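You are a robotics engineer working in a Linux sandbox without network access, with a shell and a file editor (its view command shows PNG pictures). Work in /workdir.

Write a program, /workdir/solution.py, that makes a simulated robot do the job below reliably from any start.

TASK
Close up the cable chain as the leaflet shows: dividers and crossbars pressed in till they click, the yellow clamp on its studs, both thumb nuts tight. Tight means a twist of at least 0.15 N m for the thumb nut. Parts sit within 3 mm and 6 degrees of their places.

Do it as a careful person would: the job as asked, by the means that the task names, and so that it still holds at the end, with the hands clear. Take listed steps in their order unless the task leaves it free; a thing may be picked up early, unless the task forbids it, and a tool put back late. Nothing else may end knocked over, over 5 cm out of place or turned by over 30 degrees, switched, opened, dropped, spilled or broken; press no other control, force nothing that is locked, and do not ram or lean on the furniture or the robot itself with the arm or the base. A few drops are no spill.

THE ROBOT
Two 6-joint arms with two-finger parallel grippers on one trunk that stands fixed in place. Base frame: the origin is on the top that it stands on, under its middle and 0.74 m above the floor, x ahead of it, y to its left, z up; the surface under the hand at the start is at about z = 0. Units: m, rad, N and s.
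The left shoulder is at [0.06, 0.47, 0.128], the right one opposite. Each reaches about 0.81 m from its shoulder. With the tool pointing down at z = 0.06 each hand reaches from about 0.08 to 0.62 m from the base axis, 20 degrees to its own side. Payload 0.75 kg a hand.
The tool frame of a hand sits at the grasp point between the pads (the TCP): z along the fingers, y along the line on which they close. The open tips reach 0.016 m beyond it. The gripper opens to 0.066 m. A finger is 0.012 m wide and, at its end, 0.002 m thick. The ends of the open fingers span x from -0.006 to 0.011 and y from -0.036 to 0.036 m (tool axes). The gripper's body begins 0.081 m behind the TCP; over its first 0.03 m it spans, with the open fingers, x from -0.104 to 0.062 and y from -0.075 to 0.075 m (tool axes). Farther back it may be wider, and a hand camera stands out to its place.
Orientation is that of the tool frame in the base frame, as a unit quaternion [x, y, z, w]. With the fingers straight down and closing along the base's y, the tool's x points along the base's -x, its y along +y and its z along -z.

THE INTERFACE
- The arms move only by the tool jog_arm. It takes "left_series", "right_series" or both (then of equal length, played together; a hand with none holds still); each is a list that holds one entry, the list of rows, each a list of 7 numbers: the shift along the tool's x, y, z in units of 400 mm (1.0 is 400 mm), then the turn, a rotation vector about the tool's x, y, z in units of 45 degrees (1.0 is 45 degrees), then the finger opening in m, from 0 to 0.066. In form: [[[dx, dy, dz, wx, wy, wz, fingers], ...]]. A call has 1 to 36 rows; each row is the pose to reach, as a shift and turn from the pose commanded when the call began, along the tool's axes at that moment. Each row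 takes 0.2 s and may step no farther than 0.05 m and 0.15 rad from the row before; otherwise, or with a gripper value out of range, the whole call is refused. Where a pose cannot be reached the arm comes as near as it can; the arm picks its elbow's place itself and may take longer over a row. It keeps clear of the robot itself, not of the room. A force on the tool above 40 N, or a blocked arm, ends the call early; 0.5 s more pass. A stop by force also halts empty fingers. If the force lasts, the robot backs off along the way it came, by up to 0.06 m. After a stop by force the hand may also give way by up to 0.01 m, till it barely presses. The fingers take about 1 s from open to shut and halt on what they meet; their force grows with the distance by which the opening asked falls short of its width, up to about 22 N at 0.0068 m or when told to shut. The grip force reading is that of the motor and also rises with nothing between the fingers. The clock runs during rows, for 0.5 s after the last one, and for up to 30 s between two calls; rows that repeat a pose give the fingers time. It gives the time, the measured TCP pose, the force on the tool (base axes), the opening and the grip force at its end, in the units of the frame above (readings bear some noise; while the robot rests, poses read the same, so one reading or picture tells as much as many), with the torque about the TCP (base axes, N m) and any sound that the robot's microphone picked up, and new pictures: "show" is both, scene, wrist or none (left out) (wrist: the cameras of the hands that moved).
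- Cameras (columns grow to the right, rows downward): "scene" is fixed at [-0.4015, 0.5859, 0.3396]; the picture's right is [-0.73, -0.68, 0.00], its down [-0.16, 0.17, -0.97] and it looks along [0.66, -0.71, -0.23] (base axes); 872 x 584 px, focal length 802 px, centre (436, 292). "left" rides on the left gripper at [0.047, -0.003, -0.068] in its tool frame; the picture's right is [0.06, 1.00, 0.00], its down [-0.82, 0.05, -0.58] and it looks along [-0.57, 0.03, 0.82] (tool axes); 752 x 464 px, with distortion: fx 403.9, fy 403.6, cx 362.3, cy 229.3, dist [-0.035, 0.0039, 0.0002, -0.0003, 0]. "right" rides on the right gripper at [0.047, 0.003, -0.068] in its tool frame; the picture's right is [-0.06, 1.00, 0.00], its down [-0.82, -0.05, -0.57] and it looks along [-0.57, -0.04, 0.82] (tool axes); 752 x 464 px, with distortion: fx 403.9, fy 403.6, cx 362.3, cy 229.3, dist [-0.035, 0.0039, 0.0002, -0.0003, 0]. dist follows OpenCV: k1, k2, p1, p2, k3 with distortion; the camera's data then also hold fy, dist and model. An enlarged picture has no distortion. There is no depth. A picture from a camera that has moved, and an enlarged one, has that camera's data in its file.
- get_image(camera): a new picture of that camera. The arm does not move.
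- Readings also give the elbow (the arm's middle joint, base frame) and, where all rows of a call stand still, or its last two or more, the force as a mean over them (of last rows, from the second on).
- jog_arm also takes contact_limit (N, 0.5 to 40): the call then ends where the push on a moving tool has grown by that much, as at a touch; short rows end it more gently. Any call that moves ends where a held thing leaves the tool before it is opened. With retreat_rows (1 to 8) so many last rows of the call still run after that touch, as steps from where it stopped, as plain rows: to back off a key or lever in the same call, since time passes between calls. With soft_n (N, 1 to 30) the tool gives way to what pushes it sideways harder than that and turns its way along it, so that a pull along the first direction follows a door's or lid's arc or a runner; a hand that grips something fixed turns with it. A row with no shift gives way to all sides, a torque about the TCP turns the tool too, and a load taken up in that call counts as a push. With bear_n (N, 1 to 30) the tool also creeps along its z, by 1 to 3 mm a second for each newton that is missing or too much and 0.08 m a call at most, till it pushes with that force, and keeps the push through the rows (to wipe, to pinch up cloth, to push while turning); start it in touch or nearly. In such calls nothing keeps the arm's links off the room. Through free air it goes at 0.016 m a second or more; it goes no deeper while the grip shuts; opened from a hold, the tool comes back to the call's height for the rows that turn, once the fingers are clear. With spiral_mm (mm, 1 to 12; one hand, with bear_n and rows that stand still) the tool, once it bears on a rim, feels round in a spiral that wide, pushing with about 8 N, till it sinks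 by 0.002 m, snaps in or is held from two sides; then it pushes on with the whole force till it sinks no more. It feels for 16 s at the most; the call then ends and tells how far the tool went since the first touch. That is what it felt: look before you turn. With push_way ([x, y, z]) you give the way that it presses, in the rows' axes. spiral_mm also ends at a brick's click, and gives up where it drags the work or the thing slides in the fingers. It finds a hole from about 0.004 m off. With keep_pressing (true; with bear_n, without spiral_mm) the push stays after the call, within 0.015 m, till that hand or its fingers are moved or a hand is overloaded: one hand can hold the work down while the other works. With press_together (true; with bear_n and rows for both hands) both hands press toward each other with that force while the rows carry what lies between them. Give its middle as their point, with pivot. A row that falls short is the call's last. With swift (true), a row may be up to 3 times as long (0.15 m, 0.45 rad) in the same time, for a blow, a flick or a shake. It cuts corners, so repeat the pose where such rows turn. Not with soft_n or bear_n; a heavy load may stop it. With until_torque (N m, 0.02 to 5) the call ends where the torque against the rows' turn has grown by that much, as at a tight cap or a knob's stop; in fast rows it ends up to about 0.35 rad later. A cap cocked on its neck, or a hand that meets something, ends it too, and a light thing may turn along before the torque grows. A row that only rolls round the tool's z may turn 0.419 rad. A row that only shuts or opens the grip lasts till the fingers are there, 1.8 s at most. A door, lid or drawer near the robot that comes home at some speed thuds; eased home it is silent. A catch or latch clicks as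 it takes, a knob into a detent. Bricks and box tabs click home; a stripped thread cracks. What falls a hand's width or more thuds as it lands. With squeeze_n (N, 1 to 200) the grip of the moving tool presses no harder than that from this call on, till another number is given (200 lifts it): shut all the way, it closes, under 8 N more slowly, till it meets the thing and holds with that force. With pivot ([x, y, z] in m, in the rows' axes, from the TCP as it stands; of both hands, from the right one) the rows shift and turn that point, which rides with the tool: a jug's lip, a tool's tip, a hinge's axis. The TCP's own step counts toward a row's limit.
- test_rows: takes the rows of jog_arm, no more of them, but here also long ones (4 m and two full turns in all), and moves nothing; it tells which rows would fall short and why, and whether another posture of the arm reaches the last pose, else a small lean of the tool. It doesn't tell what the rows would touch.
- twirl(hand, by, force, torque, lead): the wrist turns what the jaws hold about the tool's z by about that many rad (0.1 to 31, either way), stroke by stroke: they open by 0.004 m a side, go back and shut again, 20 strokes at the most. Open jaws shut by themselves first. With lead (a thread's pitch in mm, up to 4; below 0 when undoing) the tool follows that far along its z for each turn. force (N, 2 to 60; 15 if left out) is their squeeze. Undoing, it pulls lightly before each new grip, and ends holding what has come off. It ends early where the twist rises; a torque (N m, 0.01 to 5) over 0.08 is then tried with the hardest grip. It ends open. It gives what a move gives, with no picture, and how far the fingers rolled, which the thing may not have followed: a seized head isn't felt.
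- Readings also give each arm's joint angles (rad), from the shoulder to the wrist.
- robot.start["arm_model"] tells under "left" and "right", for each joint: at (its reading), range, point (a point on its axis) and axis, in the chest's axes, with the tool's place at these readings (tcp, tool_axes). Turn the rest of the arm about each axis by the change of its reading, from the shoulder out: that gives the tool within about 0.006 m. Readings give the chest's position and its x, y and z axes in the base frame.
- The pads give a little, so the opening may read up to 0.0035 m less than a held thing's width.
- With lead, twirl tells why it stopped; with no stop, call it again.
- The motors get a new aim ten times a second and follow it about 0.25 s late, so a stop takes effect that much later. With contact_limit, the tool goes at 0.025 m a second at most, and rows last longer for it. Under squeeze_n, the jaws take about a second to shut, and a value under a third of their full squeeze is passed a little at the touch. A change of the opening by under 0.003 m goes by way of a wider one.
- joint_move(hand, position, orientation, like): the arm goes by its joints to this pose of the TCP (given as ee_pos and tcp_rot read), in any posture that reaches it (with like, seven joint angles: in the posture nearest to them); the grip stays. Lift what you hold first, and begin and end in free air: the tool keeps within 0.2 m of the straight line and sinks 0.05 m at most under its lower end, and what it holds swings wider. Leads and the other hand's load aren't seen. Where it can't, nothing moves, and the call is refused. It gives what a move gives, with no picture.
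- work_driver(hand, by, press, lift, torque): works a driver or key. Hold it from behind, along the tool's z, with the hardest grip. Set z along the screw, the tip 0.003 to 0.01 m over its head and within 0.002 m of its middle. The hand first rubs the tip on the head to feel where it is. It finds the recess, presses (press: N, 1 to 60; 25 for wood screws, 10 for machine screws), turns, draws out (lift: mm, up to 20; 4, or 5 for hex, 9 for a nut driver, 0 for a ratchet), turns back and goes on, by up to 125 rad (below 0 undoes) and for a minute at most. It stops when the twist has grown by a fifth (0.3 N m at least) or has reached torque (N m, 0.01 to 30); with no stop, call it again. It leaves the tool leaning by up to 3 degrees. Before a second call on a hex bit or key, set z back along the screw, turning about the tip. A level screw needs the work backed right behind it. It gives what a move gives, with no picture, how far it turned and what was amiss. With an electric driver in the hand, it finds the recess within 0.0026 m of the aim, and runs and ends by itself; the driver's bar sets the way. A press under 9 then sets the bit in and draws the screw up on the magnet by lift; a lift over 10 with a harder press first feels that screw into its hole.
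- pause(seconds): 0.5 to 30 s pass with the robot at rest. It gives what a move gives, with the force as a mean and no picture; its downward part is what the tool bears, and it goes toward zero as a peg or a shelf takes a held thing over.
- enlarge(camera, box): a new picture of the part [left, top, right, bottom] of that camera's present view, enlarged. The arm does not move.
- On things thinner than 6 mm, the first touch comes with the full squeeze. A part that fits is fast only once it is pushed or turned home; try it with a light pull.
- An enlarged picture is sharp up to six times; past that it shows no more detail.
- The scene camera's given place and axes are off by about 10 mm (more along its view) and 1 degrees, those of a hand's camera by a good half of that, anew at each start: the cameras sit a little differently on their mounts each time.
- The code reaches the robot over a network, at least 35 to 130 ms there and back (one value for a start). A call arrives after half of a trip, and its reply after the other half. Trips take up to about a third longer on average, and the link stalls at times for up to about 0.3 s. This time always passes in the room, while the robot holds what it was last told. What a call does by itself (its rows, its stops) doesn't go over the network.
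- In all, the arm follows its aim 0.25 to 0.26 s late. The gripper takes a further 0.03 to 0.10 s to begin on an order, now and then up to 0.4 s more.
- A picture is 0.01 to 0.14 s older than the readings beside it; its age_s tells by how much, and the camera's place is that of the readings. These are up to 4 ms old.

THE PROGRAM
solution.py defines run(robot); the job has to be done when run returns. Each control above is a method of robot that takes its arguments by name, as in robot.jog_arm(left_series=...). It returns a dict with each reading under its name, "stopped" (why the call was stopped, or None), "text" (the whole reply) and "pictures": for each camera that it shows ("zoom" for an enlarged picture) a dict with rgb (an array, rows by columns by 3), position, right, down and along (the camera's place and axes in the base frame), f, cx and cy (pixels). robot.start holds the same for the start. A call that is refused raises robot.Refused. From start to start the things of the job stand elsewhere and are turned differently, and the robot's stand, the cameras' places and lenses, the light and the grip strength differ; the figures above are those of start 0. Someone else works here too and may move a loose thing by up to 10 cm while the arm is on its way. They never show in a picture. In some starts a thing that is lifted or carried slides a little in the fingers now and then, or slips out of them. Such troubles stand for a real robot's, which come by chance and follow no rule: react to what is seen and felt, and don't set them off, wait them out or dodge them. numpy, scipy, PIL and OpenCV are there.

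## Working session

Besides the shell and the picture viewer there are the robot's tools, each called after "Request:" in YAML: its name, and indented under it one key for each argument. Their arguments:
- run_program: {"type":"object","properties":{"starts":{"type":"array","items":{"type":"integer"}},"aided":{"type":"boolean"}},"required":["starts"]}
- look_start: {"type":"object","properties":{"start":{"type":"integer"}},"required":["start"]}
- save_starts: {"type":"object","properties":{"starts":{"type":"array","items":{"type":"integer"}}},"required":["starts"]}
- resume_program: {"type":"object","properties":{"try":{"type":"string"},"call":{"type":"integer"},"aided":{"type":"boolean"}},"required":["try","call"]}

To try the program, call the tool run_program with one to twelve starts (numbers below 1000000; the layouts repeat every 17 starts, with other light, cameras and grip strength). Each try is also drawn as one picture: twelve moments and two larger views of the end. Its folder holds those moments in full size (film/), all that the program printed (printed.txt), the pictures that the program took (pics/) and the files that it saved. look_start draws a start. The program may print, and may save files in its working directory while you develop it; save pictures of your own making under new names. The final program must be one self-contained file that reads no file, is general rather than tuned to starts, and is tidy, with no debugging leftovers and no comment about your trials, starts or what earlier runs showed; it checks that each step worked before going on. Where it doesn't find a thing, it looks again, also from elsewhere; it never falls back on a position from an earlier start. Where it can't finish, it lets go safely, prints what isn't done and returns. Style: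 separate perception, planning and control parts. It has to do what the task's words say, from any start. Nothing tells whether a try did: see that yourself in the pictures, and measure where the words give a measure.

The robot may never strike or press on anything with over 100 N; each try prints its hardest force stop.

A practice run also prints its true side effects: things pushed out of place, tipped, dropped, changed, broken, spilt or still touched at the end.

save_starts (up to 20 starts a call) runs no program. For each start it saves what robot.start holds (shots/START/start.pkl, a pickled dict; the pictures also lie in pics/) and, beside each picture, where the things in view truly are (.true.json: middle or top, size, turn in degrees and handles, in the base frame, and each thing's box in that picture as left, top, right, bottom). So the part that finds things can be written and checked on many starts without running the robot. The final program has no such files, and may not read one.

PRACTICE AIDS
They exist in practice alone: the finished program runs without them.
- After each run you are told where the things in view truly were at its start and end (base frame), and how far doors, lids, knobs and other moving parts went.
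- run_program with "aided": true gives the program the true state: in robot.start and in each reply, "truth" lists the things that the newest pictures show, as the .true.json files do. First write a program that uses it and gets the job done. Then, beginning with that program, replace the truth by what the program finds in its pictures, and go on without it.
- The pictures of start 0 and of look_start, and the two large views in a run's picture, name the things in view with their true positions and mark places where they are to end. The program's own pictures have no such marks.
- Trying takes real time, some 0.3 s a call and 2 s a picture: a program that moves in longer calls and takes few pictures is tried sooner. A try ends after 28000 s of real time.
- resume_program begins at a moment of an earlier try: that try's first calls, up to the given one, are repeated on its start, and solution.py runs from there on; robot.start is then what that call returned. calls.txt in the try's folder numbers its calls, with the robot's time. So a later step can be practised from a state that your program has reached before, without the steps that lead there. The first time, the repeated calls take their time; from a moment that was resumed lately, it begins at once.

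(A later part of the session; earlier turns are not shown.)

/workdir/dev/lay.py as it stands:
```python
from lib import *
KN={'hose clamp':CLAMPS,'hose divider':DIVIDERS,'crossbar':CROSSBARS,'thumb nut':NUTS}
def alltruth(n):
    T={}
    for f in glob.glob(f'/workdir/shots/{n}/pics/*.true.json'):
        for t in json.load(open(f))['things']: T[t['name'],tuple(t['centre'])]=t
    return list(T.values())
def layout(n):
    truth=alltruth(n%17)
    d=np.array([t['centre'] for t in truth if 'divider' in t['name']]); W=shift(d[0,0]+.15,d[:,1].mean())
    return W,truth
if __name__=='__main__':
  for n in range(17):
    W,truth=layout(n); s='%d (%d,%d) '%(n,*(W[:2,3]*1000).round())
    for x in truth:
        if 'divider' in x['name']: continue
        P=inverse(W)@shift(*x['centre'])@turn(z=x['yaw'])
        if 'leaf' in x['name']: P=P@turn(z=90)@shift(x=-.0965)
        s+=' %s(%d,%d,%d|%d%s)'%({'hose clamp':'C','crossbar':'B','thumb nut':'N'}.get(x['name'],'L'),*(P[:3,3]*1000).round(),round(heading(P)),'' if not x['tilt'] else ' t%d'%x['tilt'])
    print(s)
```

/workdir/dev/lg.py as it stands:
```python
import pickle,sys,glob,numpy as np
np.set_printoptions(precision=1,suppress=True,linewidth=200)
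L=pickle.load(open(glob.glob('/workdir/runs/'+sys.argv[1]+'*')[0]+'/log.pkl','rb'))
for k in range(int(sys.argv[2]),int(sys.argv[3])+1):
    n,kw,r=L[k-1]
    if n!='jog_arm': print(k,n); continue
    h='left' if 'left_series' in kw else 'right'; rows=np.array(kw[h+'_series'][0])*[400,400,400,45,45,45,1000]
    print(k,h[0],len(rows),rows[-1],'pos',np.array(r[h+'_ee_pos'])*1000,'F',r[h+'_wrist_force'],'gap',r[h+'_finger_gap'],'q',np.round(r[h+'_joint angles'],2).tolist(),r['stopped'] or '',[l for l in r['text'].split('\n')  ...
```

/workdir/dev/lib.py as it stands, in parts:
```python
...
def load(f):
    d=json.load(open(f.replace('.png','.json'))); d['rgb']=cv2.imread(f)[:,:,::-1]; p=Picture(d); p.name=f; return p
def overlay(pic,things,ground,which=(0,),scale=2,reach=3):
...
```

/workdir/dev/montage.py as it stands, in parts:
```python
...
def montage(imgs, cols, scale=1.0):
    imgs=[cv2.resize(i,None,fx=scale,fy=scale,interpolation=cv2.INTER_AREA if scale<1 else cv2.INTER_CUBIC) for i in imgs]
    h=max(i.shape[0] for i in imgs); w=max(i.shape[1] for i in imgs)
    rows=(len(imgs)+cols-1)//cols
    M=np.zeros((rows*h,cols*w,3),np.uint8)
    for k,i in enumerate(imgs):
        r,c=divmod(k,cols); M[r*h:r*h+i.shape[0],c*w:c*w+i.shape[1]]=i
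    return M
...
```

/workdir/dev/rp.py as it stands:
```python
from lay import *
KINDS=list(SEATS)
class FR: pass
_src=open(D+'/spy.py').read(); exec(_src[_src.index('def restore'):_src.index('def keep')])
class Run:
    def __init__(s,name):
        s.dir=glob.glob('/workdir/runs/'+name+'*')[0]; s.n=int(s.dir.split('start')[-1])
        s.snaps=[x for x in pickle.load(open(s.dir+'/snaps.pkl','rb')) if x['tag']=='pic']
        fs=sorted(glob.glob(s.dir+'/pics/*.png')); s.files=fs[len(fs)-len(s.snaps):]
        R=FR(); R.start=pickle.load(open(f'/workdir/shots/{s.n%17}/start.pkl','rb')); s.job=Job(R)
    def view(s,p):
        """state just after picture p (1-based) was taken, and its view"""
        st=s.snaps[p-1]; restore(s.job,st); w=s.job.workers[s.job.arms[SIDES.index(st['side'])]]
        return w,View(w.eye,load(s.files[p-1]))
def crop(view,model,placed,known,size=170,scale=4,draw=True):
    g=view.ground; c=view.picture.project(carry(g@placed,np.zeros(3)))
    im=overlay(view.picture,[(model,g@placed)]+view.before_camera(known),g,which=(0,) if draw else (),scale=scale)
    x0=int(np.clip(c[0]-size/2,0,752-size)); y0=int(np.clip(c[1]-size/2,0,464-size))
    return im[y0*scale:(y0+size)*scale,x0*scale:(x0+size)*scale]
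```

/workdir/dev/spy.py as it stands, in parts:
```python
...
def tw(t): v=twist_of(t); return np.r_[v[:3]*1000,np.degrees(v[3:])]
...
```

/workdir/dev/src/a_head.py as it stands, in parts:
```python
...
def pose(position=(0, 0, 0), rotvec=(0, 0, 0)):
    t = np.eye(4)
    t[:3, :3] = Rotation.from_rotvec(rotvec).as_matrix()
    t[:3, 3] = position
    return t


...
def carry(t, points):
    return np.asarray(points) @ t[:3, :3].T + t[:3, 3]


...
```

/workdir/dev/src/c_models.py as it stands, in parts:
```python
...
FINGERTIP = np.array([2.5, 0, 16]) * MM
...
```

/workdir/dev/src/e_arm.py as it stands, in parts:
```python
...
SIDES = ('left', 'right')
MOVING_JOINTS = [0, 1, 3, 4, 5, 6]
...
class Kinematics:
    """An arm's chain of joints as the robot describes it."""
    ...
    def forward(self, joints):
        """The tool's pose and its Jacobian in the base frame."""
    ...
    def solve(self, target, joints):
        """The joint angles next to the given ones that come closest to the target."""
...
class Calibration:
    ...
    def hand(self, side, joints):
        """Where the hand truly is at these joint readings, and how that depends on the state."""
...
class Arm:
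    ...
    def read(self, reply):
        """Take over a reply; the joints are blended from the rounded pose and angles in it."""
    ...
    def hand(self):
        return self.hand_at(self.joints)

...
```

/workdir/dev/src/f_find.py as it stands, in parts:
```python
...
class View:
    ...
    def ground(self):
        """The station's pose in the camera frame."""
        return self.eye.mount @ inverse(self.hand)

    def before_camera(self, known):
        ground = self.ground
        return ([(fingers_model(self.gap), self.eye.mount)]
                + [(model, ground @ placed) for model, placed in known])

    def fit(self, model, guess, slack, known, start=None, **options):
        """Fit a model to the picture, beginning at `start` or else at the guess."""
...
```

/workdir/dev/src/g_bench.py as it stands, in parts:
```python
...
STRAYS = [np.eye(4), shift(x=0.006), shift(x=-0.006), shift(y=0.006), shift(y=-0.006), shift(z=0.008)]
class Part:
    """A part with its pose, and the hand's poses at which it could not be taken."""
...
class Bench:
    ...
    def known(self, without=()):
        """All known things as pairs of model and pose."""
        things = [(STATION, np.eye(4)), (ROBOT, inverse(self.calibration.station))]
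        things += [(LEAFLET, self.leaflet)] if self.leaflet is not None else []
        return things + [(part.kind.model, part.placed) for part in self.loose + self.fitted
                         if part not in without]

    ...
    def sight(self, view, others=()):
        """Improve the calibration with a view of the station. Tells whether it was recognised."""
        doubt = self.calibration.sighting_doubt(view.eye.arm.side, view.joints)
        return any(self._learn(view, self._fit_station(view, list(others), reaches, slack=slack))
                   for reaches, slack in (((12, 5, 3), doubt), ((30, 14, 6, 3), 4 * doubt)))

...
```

```bash
cd /workdir/dev; tr() { awk -F'[][ ]' -v a=$2 -v b=$3 '$2>=a && $2<=b' ../runs/$1/trace.txt | grep -v sight | tr -s ' ' | cut -c1-150; }; type tr >/dev/null; unset -f tr; cat > tc.sh <<'EOF'
#!/bin/bash
awk -F'[][ ]' -v a=$2 -v b=$3 '$2>=a && $2<=b' /workdir/runs/$1/trace.txt | grep -v "${4:-sight}" | tr -s ' ' | cut -c1-150
EOF
chmod +x tc.sh; ./tc.sh 035_start160 266 286; ./tc.sh 035_start156 220 236; ./tc.sh 035_start163 174 215
```

```text
[266 379s p68] fit crossbar 0.94 315 at [150.1 332.3 3. ] change [-0.1 0.7 1.2 0.5 0.5 0. ]
[270 384s p68] picked gap 20.9 [-0.4 0. -1.3 0. -0.1 0. ]
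[270 384s p68] lay_down
[272 388s p69] fit crossbar 0.75 255 at [-148.9 45.8 30.5] change [ 0.3 0. -0.1 0.5 -0.8 0.8]
[274 391s p69] sink 0.3 0N load [ 0.5 0.4 -0.4 0.4 0.3 0.3] F [-2.2 4.5 7.4]
[274 391s p69] release
[275 392s p69] sink 0.0 1N tips [-149.7 68.7 11.4] F [-2.1 4.5 10.7]
[278 398s p69] approach right cost 1.7 margin 6 final True part [-149.5 44.4 14.6] yaw 90>0 lean 0
[280 402s p70] fit crossbar 0.61 171 at [-148.6 40.8 24.1] change [ 0.8 -3.5 9.5 -5.8 0.9 -0.6]
[280 402s p70] approach right cost 0.4 margin 6 final True part [-148.6 40.8 24.1] yaw 90>0 lean 0
[282 404s p71] fit crossbar 0.53 144 at [-148.4 42.5 24.7] change [ 0.2 1.7 0.7 3.2 -1.4 0.5]
[284 406s p72] fit crossbar NONE at [-148.4 42.5 24.7]
[284 406s p72] MISHAP a crossbar is not where it was
[284 406s p72] RECOVER
[223 329s p59] picked gap 21.0 [ 0.1 0. -0. 0. -0. 0. ]
[223 329s p59] lay_down
[225 335s p60] fit crossbar 0.70 234 at [-148.4 3.2 25. ] change [ 0.4 0.4 0. 0.5 -0.9 0.9]
[227 338s p60] sink -0.3 0N load [ 1. 0.7 -0.3 0.6 -0.1 0.2] F [-0.7 1.5 10.3]
[227 338s p60] release
[228 339s p60] sink 0.0 1N tips [-149.2 24.2 12.6] F [-0.1 0.6 11.3]
[231 346s p60] approach right cost 1.6 margin 6 final True part [-149. 0.7 14.7] yaw 90>180 lean 0
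[233 349s p61] fit crossbar 0.50 111 at [-148.6 0.7 16.4] change [ 0.5 -0. 1.7 0.9 0.3 -0.2]
[235 351s p62] fit crossbar NONE at [-148.6 0.7 16.4]
[235 351s p62] MISHAP a crossbar is not where it was
[235 351s p62] RECOVER
[176 256s p49] picked gap 20.6 [ 0.7 0. -0.7 0. 0.2 0. ]
[178 260s p50] fit crossbar 0.90 226 at [-0.9 29.8 89.8] change [-0.2 -0.1 0.6 0.1 0.2 -0.1]
[180 262s p51] fit crossbar 0.92 248 at [-0.9 30.2 52.3] change [-0. 0.1 0.1 -0.2 -0.3 -0. ]
[182 264s p51] ! heard: snap
[190 272s p51] aim 10 calls [ 0.3 -0.8 -0. ]
[191 273s p51] sink -4.9 0N load [-0.1 0.3 -0.1 0.6 0. -0. ] F [ 2.2 -7.4 9.8]
[192 274s p51] sink 0.0 2N load [-0.1 0.3 -0.1 0.6 0. -0. ] F [ 1.4 -1.8 8.2]
[192 274s p51] release
[193 275s p51] sink 0.0 1N tips [-23.4 30.3 46.5] F [ 1.2 -1.5 7.3]
[194 276s p51] inspect
[195 278s p51] ! heard: pop
[196 278s p52] fit crossbar 0.66 211 at [ 0.5 28.4 45.2] change [-1.6 -0.5 -4.8 -0.4 1.4 0.2]
[196 278s p52] MISHAP the crossbar is not in its place
[196 278s p52] RECOVER
[199 281s p52] ===== crossbar [ 0. 30. 50.]
[199 281s p52] approach left cost 0.1 margin 6 final True part [ 0.5 28.4 45.2] yaw 0>0 lean 0
[201 282s p53] fit crossbar 0.61 170 at [-5.6 28.9 42.2] change [ 0.6 6.2 -2.9 -0.4 -1. 0. ]
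[201 282s p53] approach left cost 0.1 margin 6 final True part [-5.6 28.9 42.2] yaw 0>0 lean 0
[203 284s p54] fit crossbar 0.61 152 at [-7.3 28.8 43. ] change [-0.1 1.7 0.7 -0.3 -0.7 -0. ]
[205 286s p55] fit crossbar 0.54 221 at [-7.8 28.8 43.9] change [ 0. 0.5 0.9 0.9 -0.1 0. ]
[207 288s p55] sink 3.7 0N tips [-32.9 28.7 35.2] F [-4.3 10.3 0.4]
[209 291s p55] MISHAP missed the crossbar
[209 291s p55] RECOVER
[212 295s p55] ===== crossbar [ 0. 30. 50.]
[213 298s p55] approach right cost 0.1 margin 6 final True part [-7.8 28.8 43.9] yaw -180>0 lean 0
[215 304s p56] fit crossbar NONE at [-7.8 28.8 43.9]
[215 304s p56] MISHAP a crossbar is not where it was
[215 304s p56] RECOVER
```

```bash
cd /workdir/dev; cat > lags.py <<'EOF'
from lay import *
def chain(name):
    d=glob.glob('/workdir/runs/'+name+'*')[0]; n=int(d.split('start')[-1]); L=pickle.load(open(d+'/log.pkl','rb'))
    st=pickle.load(open(f'/workdir/shots/{n%17}/start.pkl','rb'))
    K={s:Kinematics(st['arm_model'][s],st['chest position']) for s in SIDES}
    cmd={}; q={}; out=[]
    for k,(name,kw,r) in enumerate(L,1):
        if name not in('jog_arm','joint_move'): continue
        s=kw['hand'] if name=='joint_move' else 'left' if 'left_series' in kw else 'right'
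        ang=np.array(r[s+'_joint angles'])[MOVING_JOINTS]
        if name=='joint_move':
            cmd[s]=K[s].solve(pose(kw['position'],Rotation.from_quat(kw['orientation']).as_rotvec()),ang); q[s]=ang; continue
        T=K[s].forward(cmd[s])[0]; path=[cmd[s]]
        for row in kw[s+'_series'][0]: path.append(K[s].solve(T@pose(np.array(row[:3])*.4,np.array(row[3:6])*np.pi/4),path[-1]))
        cmd[s]=ang.copy() if r['stopped'] else path[-1]
        out.append(dict(k=k,s=s,path=np.array(path),q0=q[s],q=ang,stopped=r['stopped'],F=r[s+'_wrist_force'],pos=r[s+'_ee_pos'],lever=-K[s].forward(ang)[1][2],n=n)); q[s]=ang
    return out
if __name__=='__main__':
    np.set_printoptions(precision=0,suppress=True,linewidth=220)
    for o in chain(sys.argv[1]):
        if int(sys.argv[2])<=o['k']<=int(sys.argv[3]):
            p=o['path']; print(o['k'],o['s'][0],len(p)-1,'moved',(o['q']-o['q0'])*1000,'last cmd',(p[-1]-p[-5:][0])*1000,'lag',(p[-1]-o['q'])*1000,'z %.1f'%(o['pos'][2]*1000),np.array(o['F']))
EOF
python3 lags.py 035_start163 150 196
```

```text
151 l 4 moved [  15.  204.    5.   62. -162.  -23.] last cmd [  17.  198.    6.   66. -159.  -23.] lag [ 4. -2. -0.  5.  3. -2.] z 40.3 [1. 1. 4.]
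153 l 3 moved [  0.  44.  14.   2. -44.   0.] last cmd [  0.  41.  19.  -2. -52.   8.] lag [ 4. -5.  4.  0. -5.  6.] z 25.2 [ 1. -1.  4.]
154 l 1 moved [0. 0. 0. 0. 0. 0.] last cmd [ -2. -13. -10.   1.   6.  -4.] lag [  2. -19.  -6.   1.   1.   2.] z 25.0 [-1.  1. -3.]
155 l 1 moved [ 0.  0.  0.  4.  0. -3.] last cmd [0. 0. 0. 0. 0. 0.] lag [  2. -19.  -6.  -3.   1.   5.] z 25.1 [ 2. -2. -0.]
156 l 4 moved [  0. -60. -26.   0.  73.  -2.] last cmd [ -0. -70. -36.   4.  80.  -2.] lag [  2. -29. -16.   1.   8.   5.] z 47.8 [-0.  0. -6.]
157 l 19 moved [  332.   657. -1131.     0.   496.  1864.] last cmd [ 15.  99. -97.  -0.  11. 152.] lag [-0. -2. -5. -1.  1.  2.] z 87.6 [ 2. -3.  3.]
159 l 2 moved [  2.  19.  24.  -9. -38.  -3.] last cmd [  3.  14.  31.  -7. -42.  -7.] lag [ 1. -7.  2.  2. -3. -2.] z 70.0 [ 4. -6.  9.]
161 l 2 moved [-2.  0.  4.  3. -9.  3.] last cmd [ -5. -11. -10.   1.   0.   4.] lag [ -1. -18. -12.  -0.   6.  -1.] z 69.2 [ 3. -7.  1.]
162 l 2 moved [ 0.  0.  0. -1.  3. -1.] last cmd [-1. -0.  3.  3.  3.  2.] lag [ -2. -18.  -9.   4.   6.   2.] z 69.1 [-0. -1. -0.]
163 l 2 moved [ 0. 10.  0.  1. -1.  0.] last cmd [ 2. 27. -0. -2. -2. -1.] lag [ 0. -1. -9.  1.  5.  1.] z 64.2 [-0.  2.  2.]
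164 l 2 moved [ 0.  4. -2. -1. -4.  1.] last cmd [-0. 11.  2.  2. -2. -0.] lag [-0.  6. -5.  4.  7. -1.] z 62.1 [-2.  6.  4.]
165 l 2 moved [0. 2. 0. 0. 2. 0.] last cmd [ 0.  1. -1. -2. -3.  1.] lag [-0.  5. -7.  2.  2.  0.] z 61.8 [-5.  9.  7.]
166 l 1 moved [ 0. 10.  0.  0.  0.  0.] last cmd [0. 0. 0. 0. 0. 0.] lag [-0. -5. -7.  2.  2.  0.] z 56.1 [-2.  3.  1.]
167 l 5 moved [  0. -17. -70.   3.  98.  -3.] last cmd [  0. -42. -61.   0.  76.   1.] lag [  0. -49. -12.  -1.  -0.   5.] z 86.2 [-0.  1. -5.]
169 l 18 moved [-271. -561.  836.  -17. -339. 1256.] last cmd [-32.  21.  85.   0. -67. 101.] lag [ 1.  3. -1.  2. -2. -2.] z 94.9 [2. 0. 4.]
171 l 4 moved [ -68.   63.  126.   12. -166.  -71.] last cmd [ -69.   60.  126.   12. -165.  -72.] lag [-0. -0. -1.  2. -1. -3.] z 41.2 [ 1. -1.  5.]
173 l 3 moved [  2.  30.  24.  -5. -63.   7.] last cmd [  9.  27.  27. -10. -64.  12.] lag [ 7. -3.  2. -3. -2.  2.] z 25.0 [ 1. -1.  3.]
174 l 1 moved [ 2.  0.  0.  1.  2. -5.] last cmd [ -3. -16.  -9.   3.   4.  -3.] lag [  1. -19.  -6.  -1.  -1.   5.] z 24.9 [ 0. -0. -3.]
175 l 1 moved [-2.  0.  0. -1. -3.  0.] last cmd [0. 0. 0. 0. 0. 0.] lag [  3. -19.  -6.  -0.   2.   5.] z 24.6 [ 2. -3. -0.]
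176 l 5 moved [  2. -46. -30.   0.  73.  -2.] last cmd [  0. -49. -28.   1.  55.  -4.] lag [  1. -35. -10.   0.  -2.   2.] z 47.6 [-1.  1. -7.]
177 l 19 moved [  384.   733. -1408.     3.   667. -1129.] last cmd [  19.   98. -192.   -0.   62. -117.] lag [  2. -28.   7.  -1. -10.   1.] z 100.9 [  3. -10.   4.]
179 l 4 moved [  2.  27.  73.  -5. -79.   5.] last cmd [  1.  51.  67.  -6. -67.   5.] lag [ 1. -4.  1. -2.  1.  2.] z 63.7 [ 2. -5.  4.]
181 l 2 moved [ 0.  0.  6.  0. -5.  0.] last cmd [ -2. -13.  -6.   2.  -1.  -2.] lag [ -1. -17. -11.  -1.   5.  -1.] z 62.1 [  5. -12.   5.]
182 l 2 moved [-2.  0.  3.  0. -7.  0.] last cmd [-0. -0.  6. -0. -1.  0.] lag [  1. -17.  -8.  -1.  11.  -1.] z 61.3 [ 1. -2.  1.]
183 l 2 moved [ 0. -2.  5.  0. -2.  0.] last cmd [ 1. -1.  4.  1. -2.  0.] lag [  2. -16. -10.   0.  11.  -0.] z 61.2 [  9. -18.   8.]
184 l 2 moved [ 0. -2.  0.  0. -2. -2.] last cmd [ 0. -2.  4. -1. -2.  0.] lag [  2. -16.  -5.  -1.  11.   2.] z 61.2 [  9. -18.   8.]
185 l 2 moved [0. 0. 2. 0. 0. 0.] last cmd [-0. -1.  1.  1. -0. -2.] lag [  2. -17.  -6.   0.  11.  -0.] z 61.2 [  7. -17.   8.]
186 l 2 moved [ 0.  2. -2.  0.  0.  0.] last cmd [ 0. -1.  1. -1.  0.  0.] lag [  2. -19.  -3.  -1.  11.  -0.] z 61.3 [-1.  4. -4.]
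187 l 2 moved [ 0.  0. -1.  0.  0.  0.] last cmd [-0.  1. -2. -0.  2. -0.] lag [  2. -19.  -4.  -1.  14.  -0.] z 61.3 [-3.  8. -7.]
188 l 2 moved [0. 0. 1. 0. 0. 0.] last cmd [-0.  0. -1.  0.  1. -0.] lag [  2. -18.  -5.  -1.  15.  -0.] z 61.3 [ 4. -7. -1.]
189 l 2 moved [ 0. -2.  2.  0. -1.  0.] last cmd [-0. -0.  0.  0.  1. -0.] lag [  2. -16.  -7.  -0.  17.  -0.] z 61.3 [ 2. -6. -1.]
190 l 2 moved [0. 0. 0. 0. 0. 0.] last cmd [ 0. -1.  2. -0. -1.  0.] lag [  2. -18.  -5.  -1.  16.  -0.] z 61.3 [ 2. -4. -2.]
191 l 2 moved [0. 0. 0. 0. 0. 0.] last cmd [ 0. 23. -0. -0. -5. -0.] lag [ 2.  5. -5. -1. 11. -0.] z 61.3 [ 2. -7. 10.]
192 l 2 moved [0. 0. 0. 0. 0. 0.] last cmd [-0.  4.  3. -0.  0. -0.] lag [ 2.  9. -2. -1. 11. -0.] z 61.3 [ 1. -2.  8.]
193 l 2 moved [ 0.  4. -7.  0.  5.  0.] last cmd [-0. -2. -1.  0. -0.  0.] lag [ 2.  3.  4. -1.  6. -0.] z 61.3 [ 1. -2.  7.]
194 l 1 moved [ 0.  1. 17.  0.  0.  0.] last cmd [0. 0. 0. 0. 0. 0.] lag [  2.   2. -13.  -1.   6.  -0.] z 55.1 [ 0. -1.  4.]
195 l 5 moved [   2.   11. -111.    0.  122.    0.] last cmd [  0.  20. -95.   0.  96.  -1.] lag [  1.  -5. -15.  -1.   4.  -2.] z 82.8 [-8. 19. -2.]
```

```bash
cd /workdir/dev; cat > t30.py <<'EOF'
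from lags import *
import os
if not os.path.exists('/tmp/ch.pkl'):
    A=[]
    for d in sorted(glob.glob('/workdir/runs/035_*')): A+=chain(d.split('/')[-1])
    pickle.dump(A,open('/tmp/ch.pkl','wb'))
A=pickle.load(open('/tmp/ch.pkl','rb'))
np.set_printoptions(precision=1,suppress=True,linewidth=220)
def samples(o,j):
    p=o['path'][:,j]
    if o['stopped'] or len(p)<4 or o['pos'][2]<0.02 : return None
    d=np.diff(p); d=d[np.abs(d)>1e-5]
    if not len(d): return None
    s=np.sign(d[-1]); run=0
    for x in d[::-1]:
        if np.sign(x)!=s: break
        run+=abs(x)
    if run<[.02,.07,.04,.02,.025,.02][j]: return None
    return s,(p[-1]-o['q'][j])*1000,o['lever'][j],abs(d[-1])*1000
for j in (1,2,4):
    print('joint',j)
    for n in sorted({o['n'] for o in A}):
        line='%d'%n
        for side in SIDES:
            S=np.array([x for o in A if o['n']==n and o['s']==side and (x:=samples(o,j))])
            for s in (1,-1):
                T=S[S[:,0]==s]
                if len(T)<6: line+=' | few'; continue
                X=np.c_[np.ones(len(T)),T[:,2]-(.45 if j==1 else .25 if j==2 else 0)]; c=np.linalg.lstsq(X,T[:,1],rcond=None)[0]
                line+=' | %s%+d n%d m%.1f sd%.1f a%.1f b%.0f r%.1f'%(side[0],s,len(T),T[:,1].mean(),T[:,1].std(),*c,(T[:,1]-X@c).std())
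        print(line)
EOF
python3 t30.py
```

```text
joint 1
154 | l+1 n19 m-1.1 sd4.8 a-2.6 b-27 r3.7 | l-1 n18 m-37.3 sd12.8 a-47.2 b-97 r4.8 | r+1 n24 m-2.8 sd4.7 a-4.5 b-30 r3.5 | r-1 n15 m-31.9 sd10.2 a-45.5 b-100 r4.6
155 | l+1 n18 m-0.0 sd4.7 a-2.8 b-31 r3.5 | l-1 n13 m-30.7 sd8.2 a-38.2 b-71 r2.9 | r+1 n28 m-0.4 sd4.1 a-3.1 b-46 r2.0 | r-1 n22 m-32.8 sd8.0 a-41.9 b-85 r3.5
156 | l+1 n39 m-3.8 sd3.9 a-3.7 b-31 r2.7 | l-1 n40 m-29.8 sd9.3 a-39.4 b-92 r4.1 | r+1 n21 m-3.6 sd4.3 a-4.3 b-24 r4.0 | r-1 n17 m-31.1 sd13.2 a-40.7 b-100 r2.5
158 | l+1 n49 m-1.5 sd5.0 a-1.1 b-27 r4.5 | l-1 n46 m-31.7 sd8.0 a-39.3 b-73 r4.6 | r+1 n10 m-2.5 sd2.6 a-2.6 b-15 r2.4 | r-1 n9 m-31.7 sd11.0 a-39.5 b-93 r4.7
160 | l+1 n33 m-1.4 sd4.2 a-3.4 b-29 r3.1 | l-1 n19 m-33.5 sd10.0 a-41.9 b-84 r3.7 | r+1 n21 m-3.3 sd2.9 a-3.9 b-35 r2.2 | r-1 n16 m-31.6 sd10.1 a-40.6 b-92 r2.1
161 | l+1 n27 m0.2 sd4.9 a-2.4 b-34 r3.3 | l-1 n17 m-35.6 sd10.2 a-43.0 b-83 r2.3 | r+1 n14 m-2.3 sd3.8 a-2.7 b-43 r2.5 | r-1 n11 m-31.3 sd7.6 a-35.8 b-58 r3.5
162 | l+1 n22 m-2.9 sd5.5 a-5.2 b-31 r4.3 | l-1 n15 m-35.7 sd11.2 a-44.1 b-94 r3.1 | r+1 n16 m-0.8 sd4.0 a-0.8 b-10 r3.9 | r-1 n12 m-37.3 sd11.7 a-42.5 b-86 r4.1
163 | l+1 n46 m-4.9 sd2.9 a-4.2 b-24 r2.3 | l-1 n56 m-34.8 sd12.2 a-40.0 b-91 r2.8 | r+1 n47 m-3.3 sd3.0 a-3.7 b-20 r2.8 | r-1 n41 m-29.1 sd6.5 a-42.3 b-89 r2.7
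165 | l+1 n19 m-0.3 sd5.1 a-4.3 b-40 r2.8 | l-1 n14 m-30.9 sd10.4 a-43.2 b-97 r3.8 | r+1 n26 m-0.7 sd7.3 a-2.2 b-25 r6.9 | r-1 n19 m-33.4 sd10.1 a-41.2 b-81 r5.9
166 | l+1 n32 m-1.0 sd3.5 a-2.4 b-23 r2.5 | l-1 n19 m-29.8 sd9.5 a-38.3 b-80 r3.1 | r+1 n17 m-1.1 sd2.0 a-1.2 b-6 r2.0 | r-1 n10 m-27.1 sd7.7 a-40.7 b-86 r2.6
167 | l+1 n56 m-4.7 sd5.4 a-4.1 b-13 r5.3 | l-1 n55 m-22.2 sd6.9 a-33.0 b-57 r5.0 | r+1 n67 m-1.8 sd5.2 a-1.7 b-4 r5.2 | r-1 n67 m-29.2 sd10.8 a-40.5 b-85 r3.5
169 | l+1 n30 m5.6 sd15.2 a-1.1 b-52 r13.7 | l-1 n18 m-29.4 sd10.3 a-39.1 b-78 r4.5 | r+1 n8 m-2.3 sd3.4 a-2.8 b-38 r1.9 | r-1 n7 m-33.0 sd9.4 a-42.3 b-88 r2.0
joint 2
154 | l+1 n34 m5.4 sd5.7 a5.1 b14 r5.7 | l-1 n19 m-9.0 sd5.5 a-8.8 b-9 r5.5 | r+1 n31 m4.3 sd7.9 a5.7 b-55 r7.8 | r-1 n21 m-6.7 sd7.0 a-6.2 b-16 r6.9
155 | l+1 n24 m-1.5 sd5.2 a-1.3 b-10 r5.2 | l-1 n14 m-13.0 sd4.7 a-13.4 b13 r4.6 | r+1 n35 m2.7 sd4.9 a4.8 b-84 r4.7 | r-1 n24 m-12.5 sd4.2 a-13.2 b20 r4.2
156 | l+1 n46 m0.9 sd6.2 a0.6 b7 r6.2 | l-1 n35 m-14.2 sd4.3 a-16.0 b33 r4.2 | r+1 n19 m0.4 sd4.8 a-3.9 b101 r4.4 | r-1 n27 m-11.7 sd6.3 a-12.9 b32 r6.3
158 | l+1 n69 m1.8 sd4.2 a2.4 b-12 r4.1 | l-1 n55 m-15.5 sd8.7 a-14.7 b-12 r8.7 | r+1 n15 m2.4 sd4.6 a2.8 b-13 r4.6 | r-1 n10 m-15.8 sd2.8 a-15.5 b-10 r2.8
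160 | l+1 n27 m2.2 sd4.8 a1.2 b40 r4.7 | l-1 n31 m-11.9 sd3.7 a-13.8 b46 r3.6 | r+1 n19 m-1.1 sd4.0 a-2.5 b47 r3.9 | r-1 n21 m-13.2 sd4.1 a-12.9 b-10 r4.1
161 | l+1 n35 m0.3 sd7.7 a2.0 b-79 r7.4 | l-1 n16 m-14.3 sd10.6 a-13.8 b-19 r10.6 | r+1 n24 m0.6 sd7.4 a2.5 b-54 r7.3 | r-1 n18 m-18.0 sd5.4 a-22.5 b127 r4.8
162 | l+1 n33 m2.9 sd6.5 a4.9 b-99 r5.9 | l-1 n17 m-14.0 sd7.7 a-11.6 b-90 r7.5 | r+1 n27 m3.9 sd12.3 a8.2 b-103 r12.0 | r-1 n18 m-14.2 sd11.4 a-9.8 b-91 r11.2
163 | l+1 n45 m0.5 sd4.8 a-3.6 b82 r4.6 | l-1 n45 m-14.2 sd3.8 a-13.6 b-10 r3.8 | r+1 n37 m1.1 sd2.4 a1.9 b-29 r2.3 | r-1 n54 m-13.4 sd4.4 a-14.3 b30 r4.3
165 | l+1 n25 m-0.9 sd4.9 a-0.6 b-25 r4.8 | l-1 n14 m-11.4 sd7.4 a-13.7 b86 r7.2 | r+1 n33 m1.6 sd7.4 a0.1 b71 r7.3 | r-1 n20 m-10.3 sd5.7 a-13.2 b102 r5.3
166 | l+1 n32 m-0.5 sd4.8 a0.5 b-44 r4.6 | l-1 n32 m-17.2 sd5.6 a-13.4 b-100 r5.2 | r+1 n15 m-1.8 sd4.1 a1.9 b-107 r3.8 | r-1 n20 m-14.5 sd3.7 a-15.6 b33 r3.6
167 | l+1 n46 m-0.1 sd4.8 a-1.6 b36 r4.8 | l-1 n55 m-14.6 sd10.5 a-10.0 b-80 r10.3 | r+1 n63 m1.5 sd4.9 a-2.2 b71 r4.4 | r-1 n65 m-18.7 sd11.1 a-18.1 b-12 r11.1
169 | l+1 n33 m1.5 sd3.9 a2.0 b-50 r3.6 | l-1 n18 m-14.6 sd4.0 a-14.2 b-15 r3.9 | r+1 n12 m-0.4 sd5.0 a-0.9 b15 r4.9 | r-1 n10 m-15.7 sd5.1 a-16.8 b31 r5.1
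joint 4
154 | l+1 n29 m-0.1 sd3.7 a-0.7 b-41 r3.6 | l-1 n41 m-5.3 sd4.6 a-5.5 b-25 r4.6 | r+1 n28 m-0.0 sd4.1 a-0.1 b-7 r4.1 | r-1 n38 m-4.9 sd4.1 a-5.1 b-54 r4.0
155 | l+1 n20 m2.0 sd2.9 a2.2 b18 r2.9 | l-1 n32 m-2.8 sd3.8 a-2.9 b-6 r3.8 | r+1 n31 m3.1 sd4.1 a3.2 b-21 r4.1 | r-1 n47 m-5.2 sd4.2 a-4.9 b-50 r4.2
156 | l+1 n47 m3.0 sd3.9 a2.9 b-23 r3.9 | l-1 n46 m-3.2 sd4.4 a-3.2 b-59 r4.3 | r+1 n25 m2.4 sd5.2 a0.9 b-93 r4.5 | r-1 n27 m-3.6 sd4.1 a-3.6 b-15 r4.1
158 | l+1 n61 m3.4 sd5.3 a3.5 b-46 r5.1 | l-1 n62 m-3.2 sd3.7 a-3.1 b-17 r3.7 | r+1 n13 m2.2 sd2.7 a2.0 b-11 r2.7 | r-1 n18 m-5.2 sd3.3 a-5.4 b-65 r3.2
160 | l+1 n30 m3.4 sd2.9 a3.1 b-42 r2.9 | l-1 n41 m-4.5 sd3.6 a-4.7 b-84 r3.4 | r+1 n23 m3.1 sd3.9 a3.1 b-3 r3.9 | r-1 n26 m-1.4 sd3.8 a-1.4 b22 r3.8
161 | l+1 n26 m1.5 sd6.2 a2.3 b70 r6.2 | l-1 n44 m-3.3 sd6.0 a-3.9 b-71 r5.9 | r+1 n23 m6.8 sd5.8 a6.3 b-47 r5.7 | r-1 n31 m-3.2 sd4.9 a-3.3 b-9 r4.9
162 | l+1 n24 m3.5 sd4.0 a3.8 b27 r4.0 | l-1 n40 m-4.6 sd5.3 a-4.1 b73 r5.3 | r+1 n25 m4.7 sd7.7 a4.5 b99 r7.5 | r-1 n36 m-6.3 sd6.3 a-6.0 b-41 r6.3
163 | l+1 n70 m2.8 sd3.2 a2.7 b-43 r3.1 | l-1 n40 m-3.1 sd4.1 a-2.4 b-85 r3.9 | r+1 n60 m4.3 sd3.8 a3.2 b-53 r3.5 | r-1 n35 m-4.4 sd3.2 a-4.6 b-63 r2.7
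165 | l+1 n19 m2.1 sd3.5 a2.0 b-14 r3.5 | l-1 n30 m-2.1 sd4.4 a-2.0 b13 r4.4 | r+1 n26 m3.3 sd4.7 a2.5 b-115 r4.4 | r-1 n37 m-4.1 sd5.1 a-4.6 b-204 r4.4
166 | l+1 n33 m3.3 sd4.3 a3.6 b29 r4.3 | l-1 n49 m-2.6 sd3.5 a-2.4 b28 r3.5 | r+1 n19 m3.0 sd2.8 a2.6 b-25 r2.7 | r-1 n20 m-2.5 sd3.9 a-2.7 b-100 r3.7
167 | l+1 n96 m3.8 sd5.0 a3.8 b-7 r5.0 | l-1 n29 m-3.4 sd4.3 a-3.2 b-36 r4.3 | r+1 n87 m5.4 sd5.6 a5.4 b-1 r5.6 | r-1 n39 m-4.0 sd5.2 a-2.3 b-82 r4.7
169 | l+1 n23 m1.6 sd3.5 a1.1 b-45 r3.4 | l-1 n40 m-8.7 sd15.5 a-4.5 b394 r13.2 | r+1 n12 m4.9 sd4.4 a4.3 b-48 r4.4 | r-1 n15 m-3.4 sd4.1 a-3.6 b-54 r4.1
```

```bash
cd /workdir/dev; ./tc.sh 035_start158 196 262 | cut -c1-130; python3 lg.py 035_start158 205 206 | cut -c1-420;  python3 lg.py 035_start158 241 241 | cut -c1-420; grep -il "slip\|slid" ../runs/03*/printed.txt ../runs/03*/calls.txt
```

```text
[197 309s p55] fit crossbar 0.82 266 at [-0.8 89.9 50.4] change [-0.1 0.8 0.4 -0.4 -0.3 0. ]
[197 309s p55] ===== crossbar [ 0. 30. 50.]
[197 309s p55] approach left cost 0.4 margin 6 final True part [-188. 238.5 5.3] yaw -63>0 lean 0
[199 313s p56] fit crossbar 0.98 224 at [-187.8 238.2 3. ] change [-0. -0.4 -2.3 -0.6 1.1 -0.1]
[201 314s p57] fit crossbar 0.80 337 at [-188.5 238.3 3.7] change [-0.5 0.4 0.8 0.5 0.4 -0. ]
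[205 319s p57] picked gap 0.0 [-0.9 0. 0.2 0. -0.2 0. ]
[206 320s p57] ! stopped in row 1 (left hand): the held thing left the tool; the commanded pose is now the None
[206 320s p57] MISHAP left arm stopped: stopped in row 1 (left hand): the held thing left the tool; the commanded pose is now the 
[206 320s p57] RECOVER
[209 323s p57] ===== crossbar [ 0. 30. 50.]
[209 323s p57] SEARCH crossbar [-196.2 255.5 26.4]
[211 328s p58] fit crossbar 0.99 120 at [-187.3 239.3 3.8] change [-0.2 -0.7 -0.2 -1.6 -1.3 -2.7]
[211 328s p58] fit crossbar NONE at [-187.5 240. 28. ]
[211 328s p58] fit crossbar NONE at [-192.5 250. 58. ]
[211 328s p58] approach left cost 0.4 margin 6 final True part [171.2 239.2 2.5] yaw -93>0 lean 0
[213 333s p59] fit crossbar 0.99 224 at [172.2 237.8 1.7] change [ 1.1 -1.3 -0.7 -0.7 -0.9 0.1]
[215 335s p60] fit crossbar 0.96 350 at [171.8 237.7 2.8] change [-0.4 -0.2 1. 0.3 0.3 -0. ]
[219 340s p60] picked gap 21.2 [ 0.5 0. -0.5 0. 0.1 0. ]
[221 346s p61] fit crossbar 0.91 268 at [ 1.6 29.2 90.3] change [-0.1 0.4 1.1 -0.4 -0.4 -0.2]
[223 347s p62] fit crossbar 0.92 282 at [-0.2 30.7 59. ] change [ 0. 0. -0.1 0.2 -0.2 0. ]
[226 351s p62] aim 3 calls [-0.5 -0.2 -0. ]
[227 352s p62] ! heard: snap
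[227 352s p62] sink -0.5 0N load [ 0. -0.1 -0.2 0.6 0.4 -0.1] F [-6.3 7.3 2.5]
[228 353s p62] sink 0.0 2N load [-0.1 -0.2 -0.3 0.3 0.2 -0.1] F [-4.5 5.4 9.3]
[228 353s p62] release
[229 354s p62] sink 0.0 1N tips [-23.2 29.8 46.4] F [ 3.5 -4. 15.6]
[230 355s p62] inspect
[232 356s p63] fit crossbar 0.98 267 at [-0.1 29.9 50.5] change [-0.1 0.1 0.5 -1. -0.7 -0. ]
[232 356s p63] ===== crossbar [ 0. -30. 50.]
[232 356s p63] approach left cost 3.2 margin 6 final True part [-187.3 239.3 3.8] yaw -63>0 lean -20
[234 362s p64] fit crossbar 0.97 221 at [-187. 238.3 3.2] change [-0.1 -1. -0.6 1.1 1.3 -0.1]
[236 364s p65] fit crossbar 0.84 283 at [-187.4 238.8 3.9] change [-0.2 0.7 0.6 0.2 0.7 0. ]
[240 369s p65] picked gap 20.9 [ 0.2 -0. 1.5 -0. -0.3 0. ]
[241 371s p65] ! stopped in row 9 (left hand): the held thing left the tool; the commanded pose is now the None
[241 371s p65] MISHAP left arm stopped: stopped in row 9 (left hand): the held thing left the tool; the commanded pose is now the 
[241 371s p65] RECOVER
[243 373s p65] ===== crossbar [ 0. -30. 50.]
[243 373s p65] SEARCH crossbar [-133.6 152.1 91.4]
[245 379s p66] fit crossbar 0.70 164 at [-238.5 228.2 3.2] change [ 0.6 1.1 -0.8 0.3 3.1 -3.8]
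[245 379s p66] fit crossbar 0.56 183 at [-232.1 222. 21.8] change [ 1.2 4.9 -6.2 -0.9 16.1 -4.4]
[245 379s p66] approach left cost 3.3 margin 6 final True part [-55.6 329.2 10.8] yaw 91>0 lean -20
[248 392s p67] fit crossbar 0.77 215 at [-55.1 328.4 11.7] change [ 0.4 -0.9 0.9 1.9 0. -0.1]
[250 394s p68] fit crossbar 0.69 265 at [-55.1 328. 11.9] change [-0. -0.4 0.2 -0.1 0.2 -0.1]
[254 399s p68] picked gap 21.2 [ 0.4 -0. -0.2 0. 0.2 -0. ]
[256 404s p69] fit crossbar 0.64 161 at [ 2.2 -27.2 79.2] change [-0.3 -0.5 0. 0.1 -0.1 -0.6]
[258 405s p70] fit crossbar 0.68 195 at [ 3.1 -28.5 58.4] change [ 0.1 -0.1 0.1 -0.3 -0.2 0.1]
[262 410s p70] aim 4 calls [0.3 0.5 0.1]
205 l 4 [ -4.6  -1.6 -28.4   0.1  -1.7  -0.1   0. ] pos [207.3 228.3  43.1] F [0.3, 0.5, -6.7] gap 0.0 q [0.98, -0.04, 0.0, 2.29, 0.07, 0.88, -0.13]  []
206 l 16 [-276.4   43.7  -52.5   -0.2    1.5  -60.6    0. ] pos [208.2 227.1  45. ] F [1.6, -2.0, 2.2] gap 0.0 q [0.98, -0.05, 0.0, 2.29, 0.07, 0.88, -0.13] stopped in row 1 (left hand): the held thing left the tool; the commanded pose is now the measured one ['stopped in row 1 (left hand): the held thing left the tool; the commanded pose is now the measured one']
241 l 15 [-316.9    8.6   93.5  -22.     4.5  -56.2    0. ] pos [268.9 129.5 109.8] F [3.0, -6.1, -0.1] gap 0.0 q [1.03, 0.04, 0.0, 1.95, -0.02, 0.88, 0.32] stopped in row 9 (left hand): the held thing left the tool; the commanded pose is now the measured one ['stopped in row 9 (left hand): the held thing left the tool; the commanded pose is now the measured one']
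```

View /workdir/runs/035_start158/film.png

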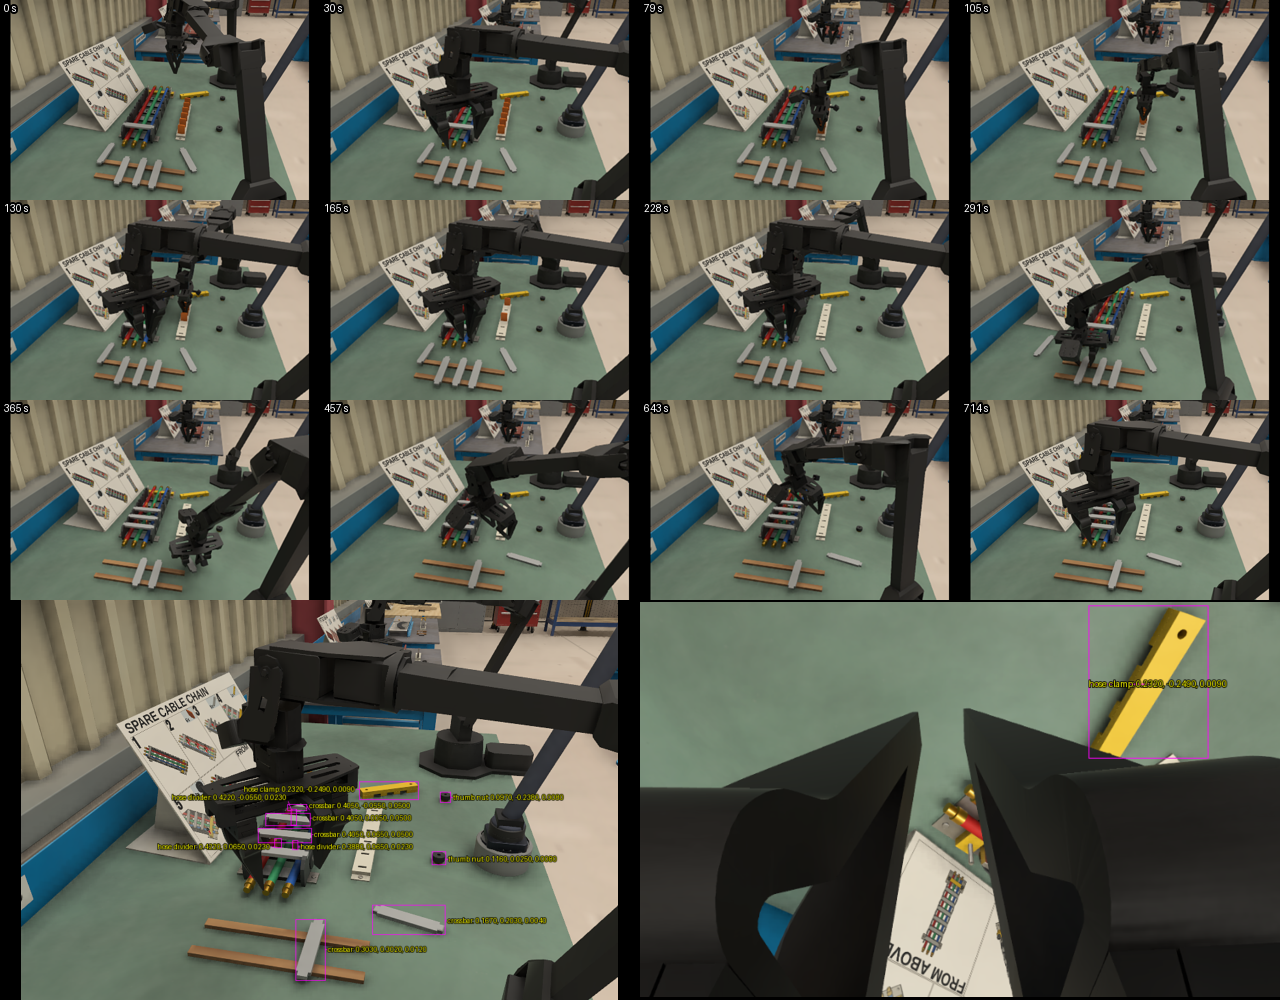

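```bash
cd /workdir/dev; cat > t31.py <<'EOF'
exec(open('t30.py').read().split('for j in (1,2,4)')[0])
A=[o for o in A if o['n'] not in (169,167)]
for j in range(6):
    S=np.array([(*x,o['lever'][1],o['k']) for o in A if (x:=samples(o,j))])
    for s in (1,-1):
        T=S[S[:,0]==s]; X=np.c_[np.ones(len(T)),T[:,2] if j in(1,2) else 0*T[:,2],T[:,3]]; w=np.ones(len(T))
        for _ in range(5):
            c=np.linalg.lstsq(X*w[:,None],T[:,1]*w,rcond=None)[0]; r=T[:,1]-X@c; w=1/np.sqrt(1+(r/5)**2)
        print(j,s,len(T),'a %.1f lever %.1f speed %.3f'%tuple(c),'mad %.1f'%(1.48*np.median(np.abs(r))),'speed med %.1f'%np.median(T[:,3]), 'lever med %.2f'%np.median(T[:,2]))
# residual correlation over time: elbow & wrist
for n in (154,162):
  for j in (2,4,3,5,0):
    print(n,j,' '.join('%d'%(x[1]-({2:(1,-14),4:(3,-3.7)}.get(j,(2,-2))[int(x[0]<0)])) for o in A if o['n']==n and o['s']=='left' and (x:=samples(o,j))))
EOF
python3 t31.py
```

```text
0 1 394 a 2.8 lever 0.0 speed 0.012 mad 2.2 speed med 19.1 lever med 0.00
0 -1 408 a -2.0 lever 0.0 speed -0.021 mad 2.8 speed med 32.5 lever med 0.00
1 1 528 a 9.3 lever -29.1 speed 0.014 mad 3.2 speed med 32.3 lever med 0.44
1 -1 429 a -2.2 lever -87.1 speed 0.010 mad 4.0 speed med 14.9 lever med 0.35
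2 1 625 a 3.6 lever -8.7 speed -0.001 mad 4.6 speed med 31.1 lever med 0.28
2 -1 511 a -10.8 lever -5.7 speed -0.028 mad 5.1 speed med 21.5 lever med 0.29
3 1 292 a 2.4 lever 0.0 speed 0.067 mad 2.6 speed med 8.9 lever med -0.01
3 -1 277 a -2.1 lever 0.0 speed -0.074 mad 2.6 speed med 8.6 lever med 0.02
4 1 632 a 1.9 lever 0.0 speed 0.048 mad 4.1 speed med 16.3 lever med -0.00
4 -1 740 a -3.6 lever 0.0 speed -0.007 mad 4.4 speed med 30.4 lever med -0.00
5 1 703 a 0.8 lever 0.0 speed 0.115 mad 6.7 speed med 76.8 lever med -0.00
5 -1 560 a -3.5 lever 0.0 speed 0.005 mad 4.6 speed med 49.3 lever med -0.00
154 2 7 4 5 1 -3 0 0 7 6 5 4 0 -2 2 2 2 -6 0 4 10 3 9 15 9 0 5 0 6 0 -5 6 1 11 7 13 6 0 4 9 5 4 -7 3 0 0 15 19 5 4 1 17 6 10
154 4 -3 0 -5 -1 0 1 -1 0 -4 -4 -1 -3 -3 3 4 0 -3 3 1 -1 3 0 2 -6 -4 -3 0 -8 -2 -3 3 -3 -9 4 0 -2 -5 0 7 -5 4 -7 -6 -1 -4 -1 -3 0 -6 -6 -3 -4 -2 8 -1 -5 4 1 0 -11 -8 -16 -6 -1 -2 1 -6 -2 -5 -1
154 3 0 0 4 -4 -2 -2 2 0 0 -3 -4 0 0 0 0 -1
154 5 1 2 -3 1 0 5 1 -2 -2 5 4 2 2 -1 -1 -5 -3 -2 5 -1 3 1 1 0 2 6 6 1 7 -1 -2 -4 2 0
154 0 0 0 -1 1 3 2 0 -3 1 3 2 -2 3 1 1 0 -1 -1 1 -2 2 2 0 0 -6 4 -1
162 2 1 0 18 5 -1 1 -4 3 -4 2 -3 5 0 10 0 -11 -5 -1 0 2 5 7 13 1 2 1 9 -3 0 -8 -3 0 7 6 0 -2 -5 2 2 4 -2 11 3 -3 -18 -13 8 14 -8 7
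162 4 0 3 -11 -3 3 -4 0 -2 2 -3 0 7 0 -4 -5 -3 -1 -4 1 5 1 -1 3 3 -1 -5 -1 -2 -8 1 2 1 -6 -2 2 -2 9 7 -2 -2 1 0 -2 0 2 8 -3 0 -4 3 -9 0 -4 -6 -3 16 10 -1 -5 -6 0 9 0 -1
162 3 3 1 4 -2 1 -1 4 8 1 2 3 -1 0 1
162 5 -1 -2 -3 -10 3 -6 4 5 3 0 4 0 7 -6 -1 4 5 -1 -1 -2 0 -4 6 0 -7 4 1 0 0 0 1
162 0 -3 0 -2 -5 6 -2 2 4 4 1 2 -2 5 -2 0 -1 1 3 -2 -1 0 0 7 0 -2 1
```

```bash
cd /workdir/dev; cat > t32.py <<'EOF'
from rp import *
ims=[]
for a in sys.argv[1:]:
    name,p=a.split(':'); R=Run(name); w,v=R.view(int(p)); B=R.job.bench; B.sight(v,[(w.load.kind.model,v.hand@w.grip)] if w.load else [])
    if w.load: part=Part(w.load.kind,v.hand@w.grip)
    else: part=min(B.loose,key=lambda q:np.linalg.norm(q.placed[:3,3]-carry(v.hand,FINGERTIP)))
    f=B.fit(v,part,STRAYS,(16,6,3)); P=f.placed if f else part.placed; print(a,tw(part.placed),f and (tw(f.placed),f.support,f.count))
    ims.append(overlay(v.picture,[(part.kind.model,v.ground@P)]+v.before_camera(B.known([part])),v.ground,scale=1))
cv2.imwrite('/tmp/m.png',montage(ims,2))
EOF
python3 t32.py 035_start163:52 035_start154:58 035_start160:70 035_start156:61
```

```text
035_start163:52 [ 0. 30. 50.  0.  0. 90.] (array([ 0.49, 28.42, 45.3 , -1.65,  1.03, 90.18]), np.float64(0.6503205339647554), np.int64(211))
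035_start154:58 [ -0.54 -29.81  51.96  -1.54  -2.83  90.  ] (array([ -0.66, -31.42,  57.66, -11.09,   3.92,  88.56]), np.float64(0.8557219265564509), np.int64(153))
035_start160:70 [-149.49   44.38   14.62    0.38    0.34    0.34] (array([-148.58,   40.77,   24.21,   -5.43,    0.89,   -0.25]), np.float64(0.619295844562933), np.int64(174))
035_start156:61 [-149.04    0.74   14.7     0.59   -0.1     0.25] (array([-148.3 ,    1.03,   14.27,    0.8 ,   -0.56,   -0.73]), np.float64(0.504072646390113), np.int64(112))
```

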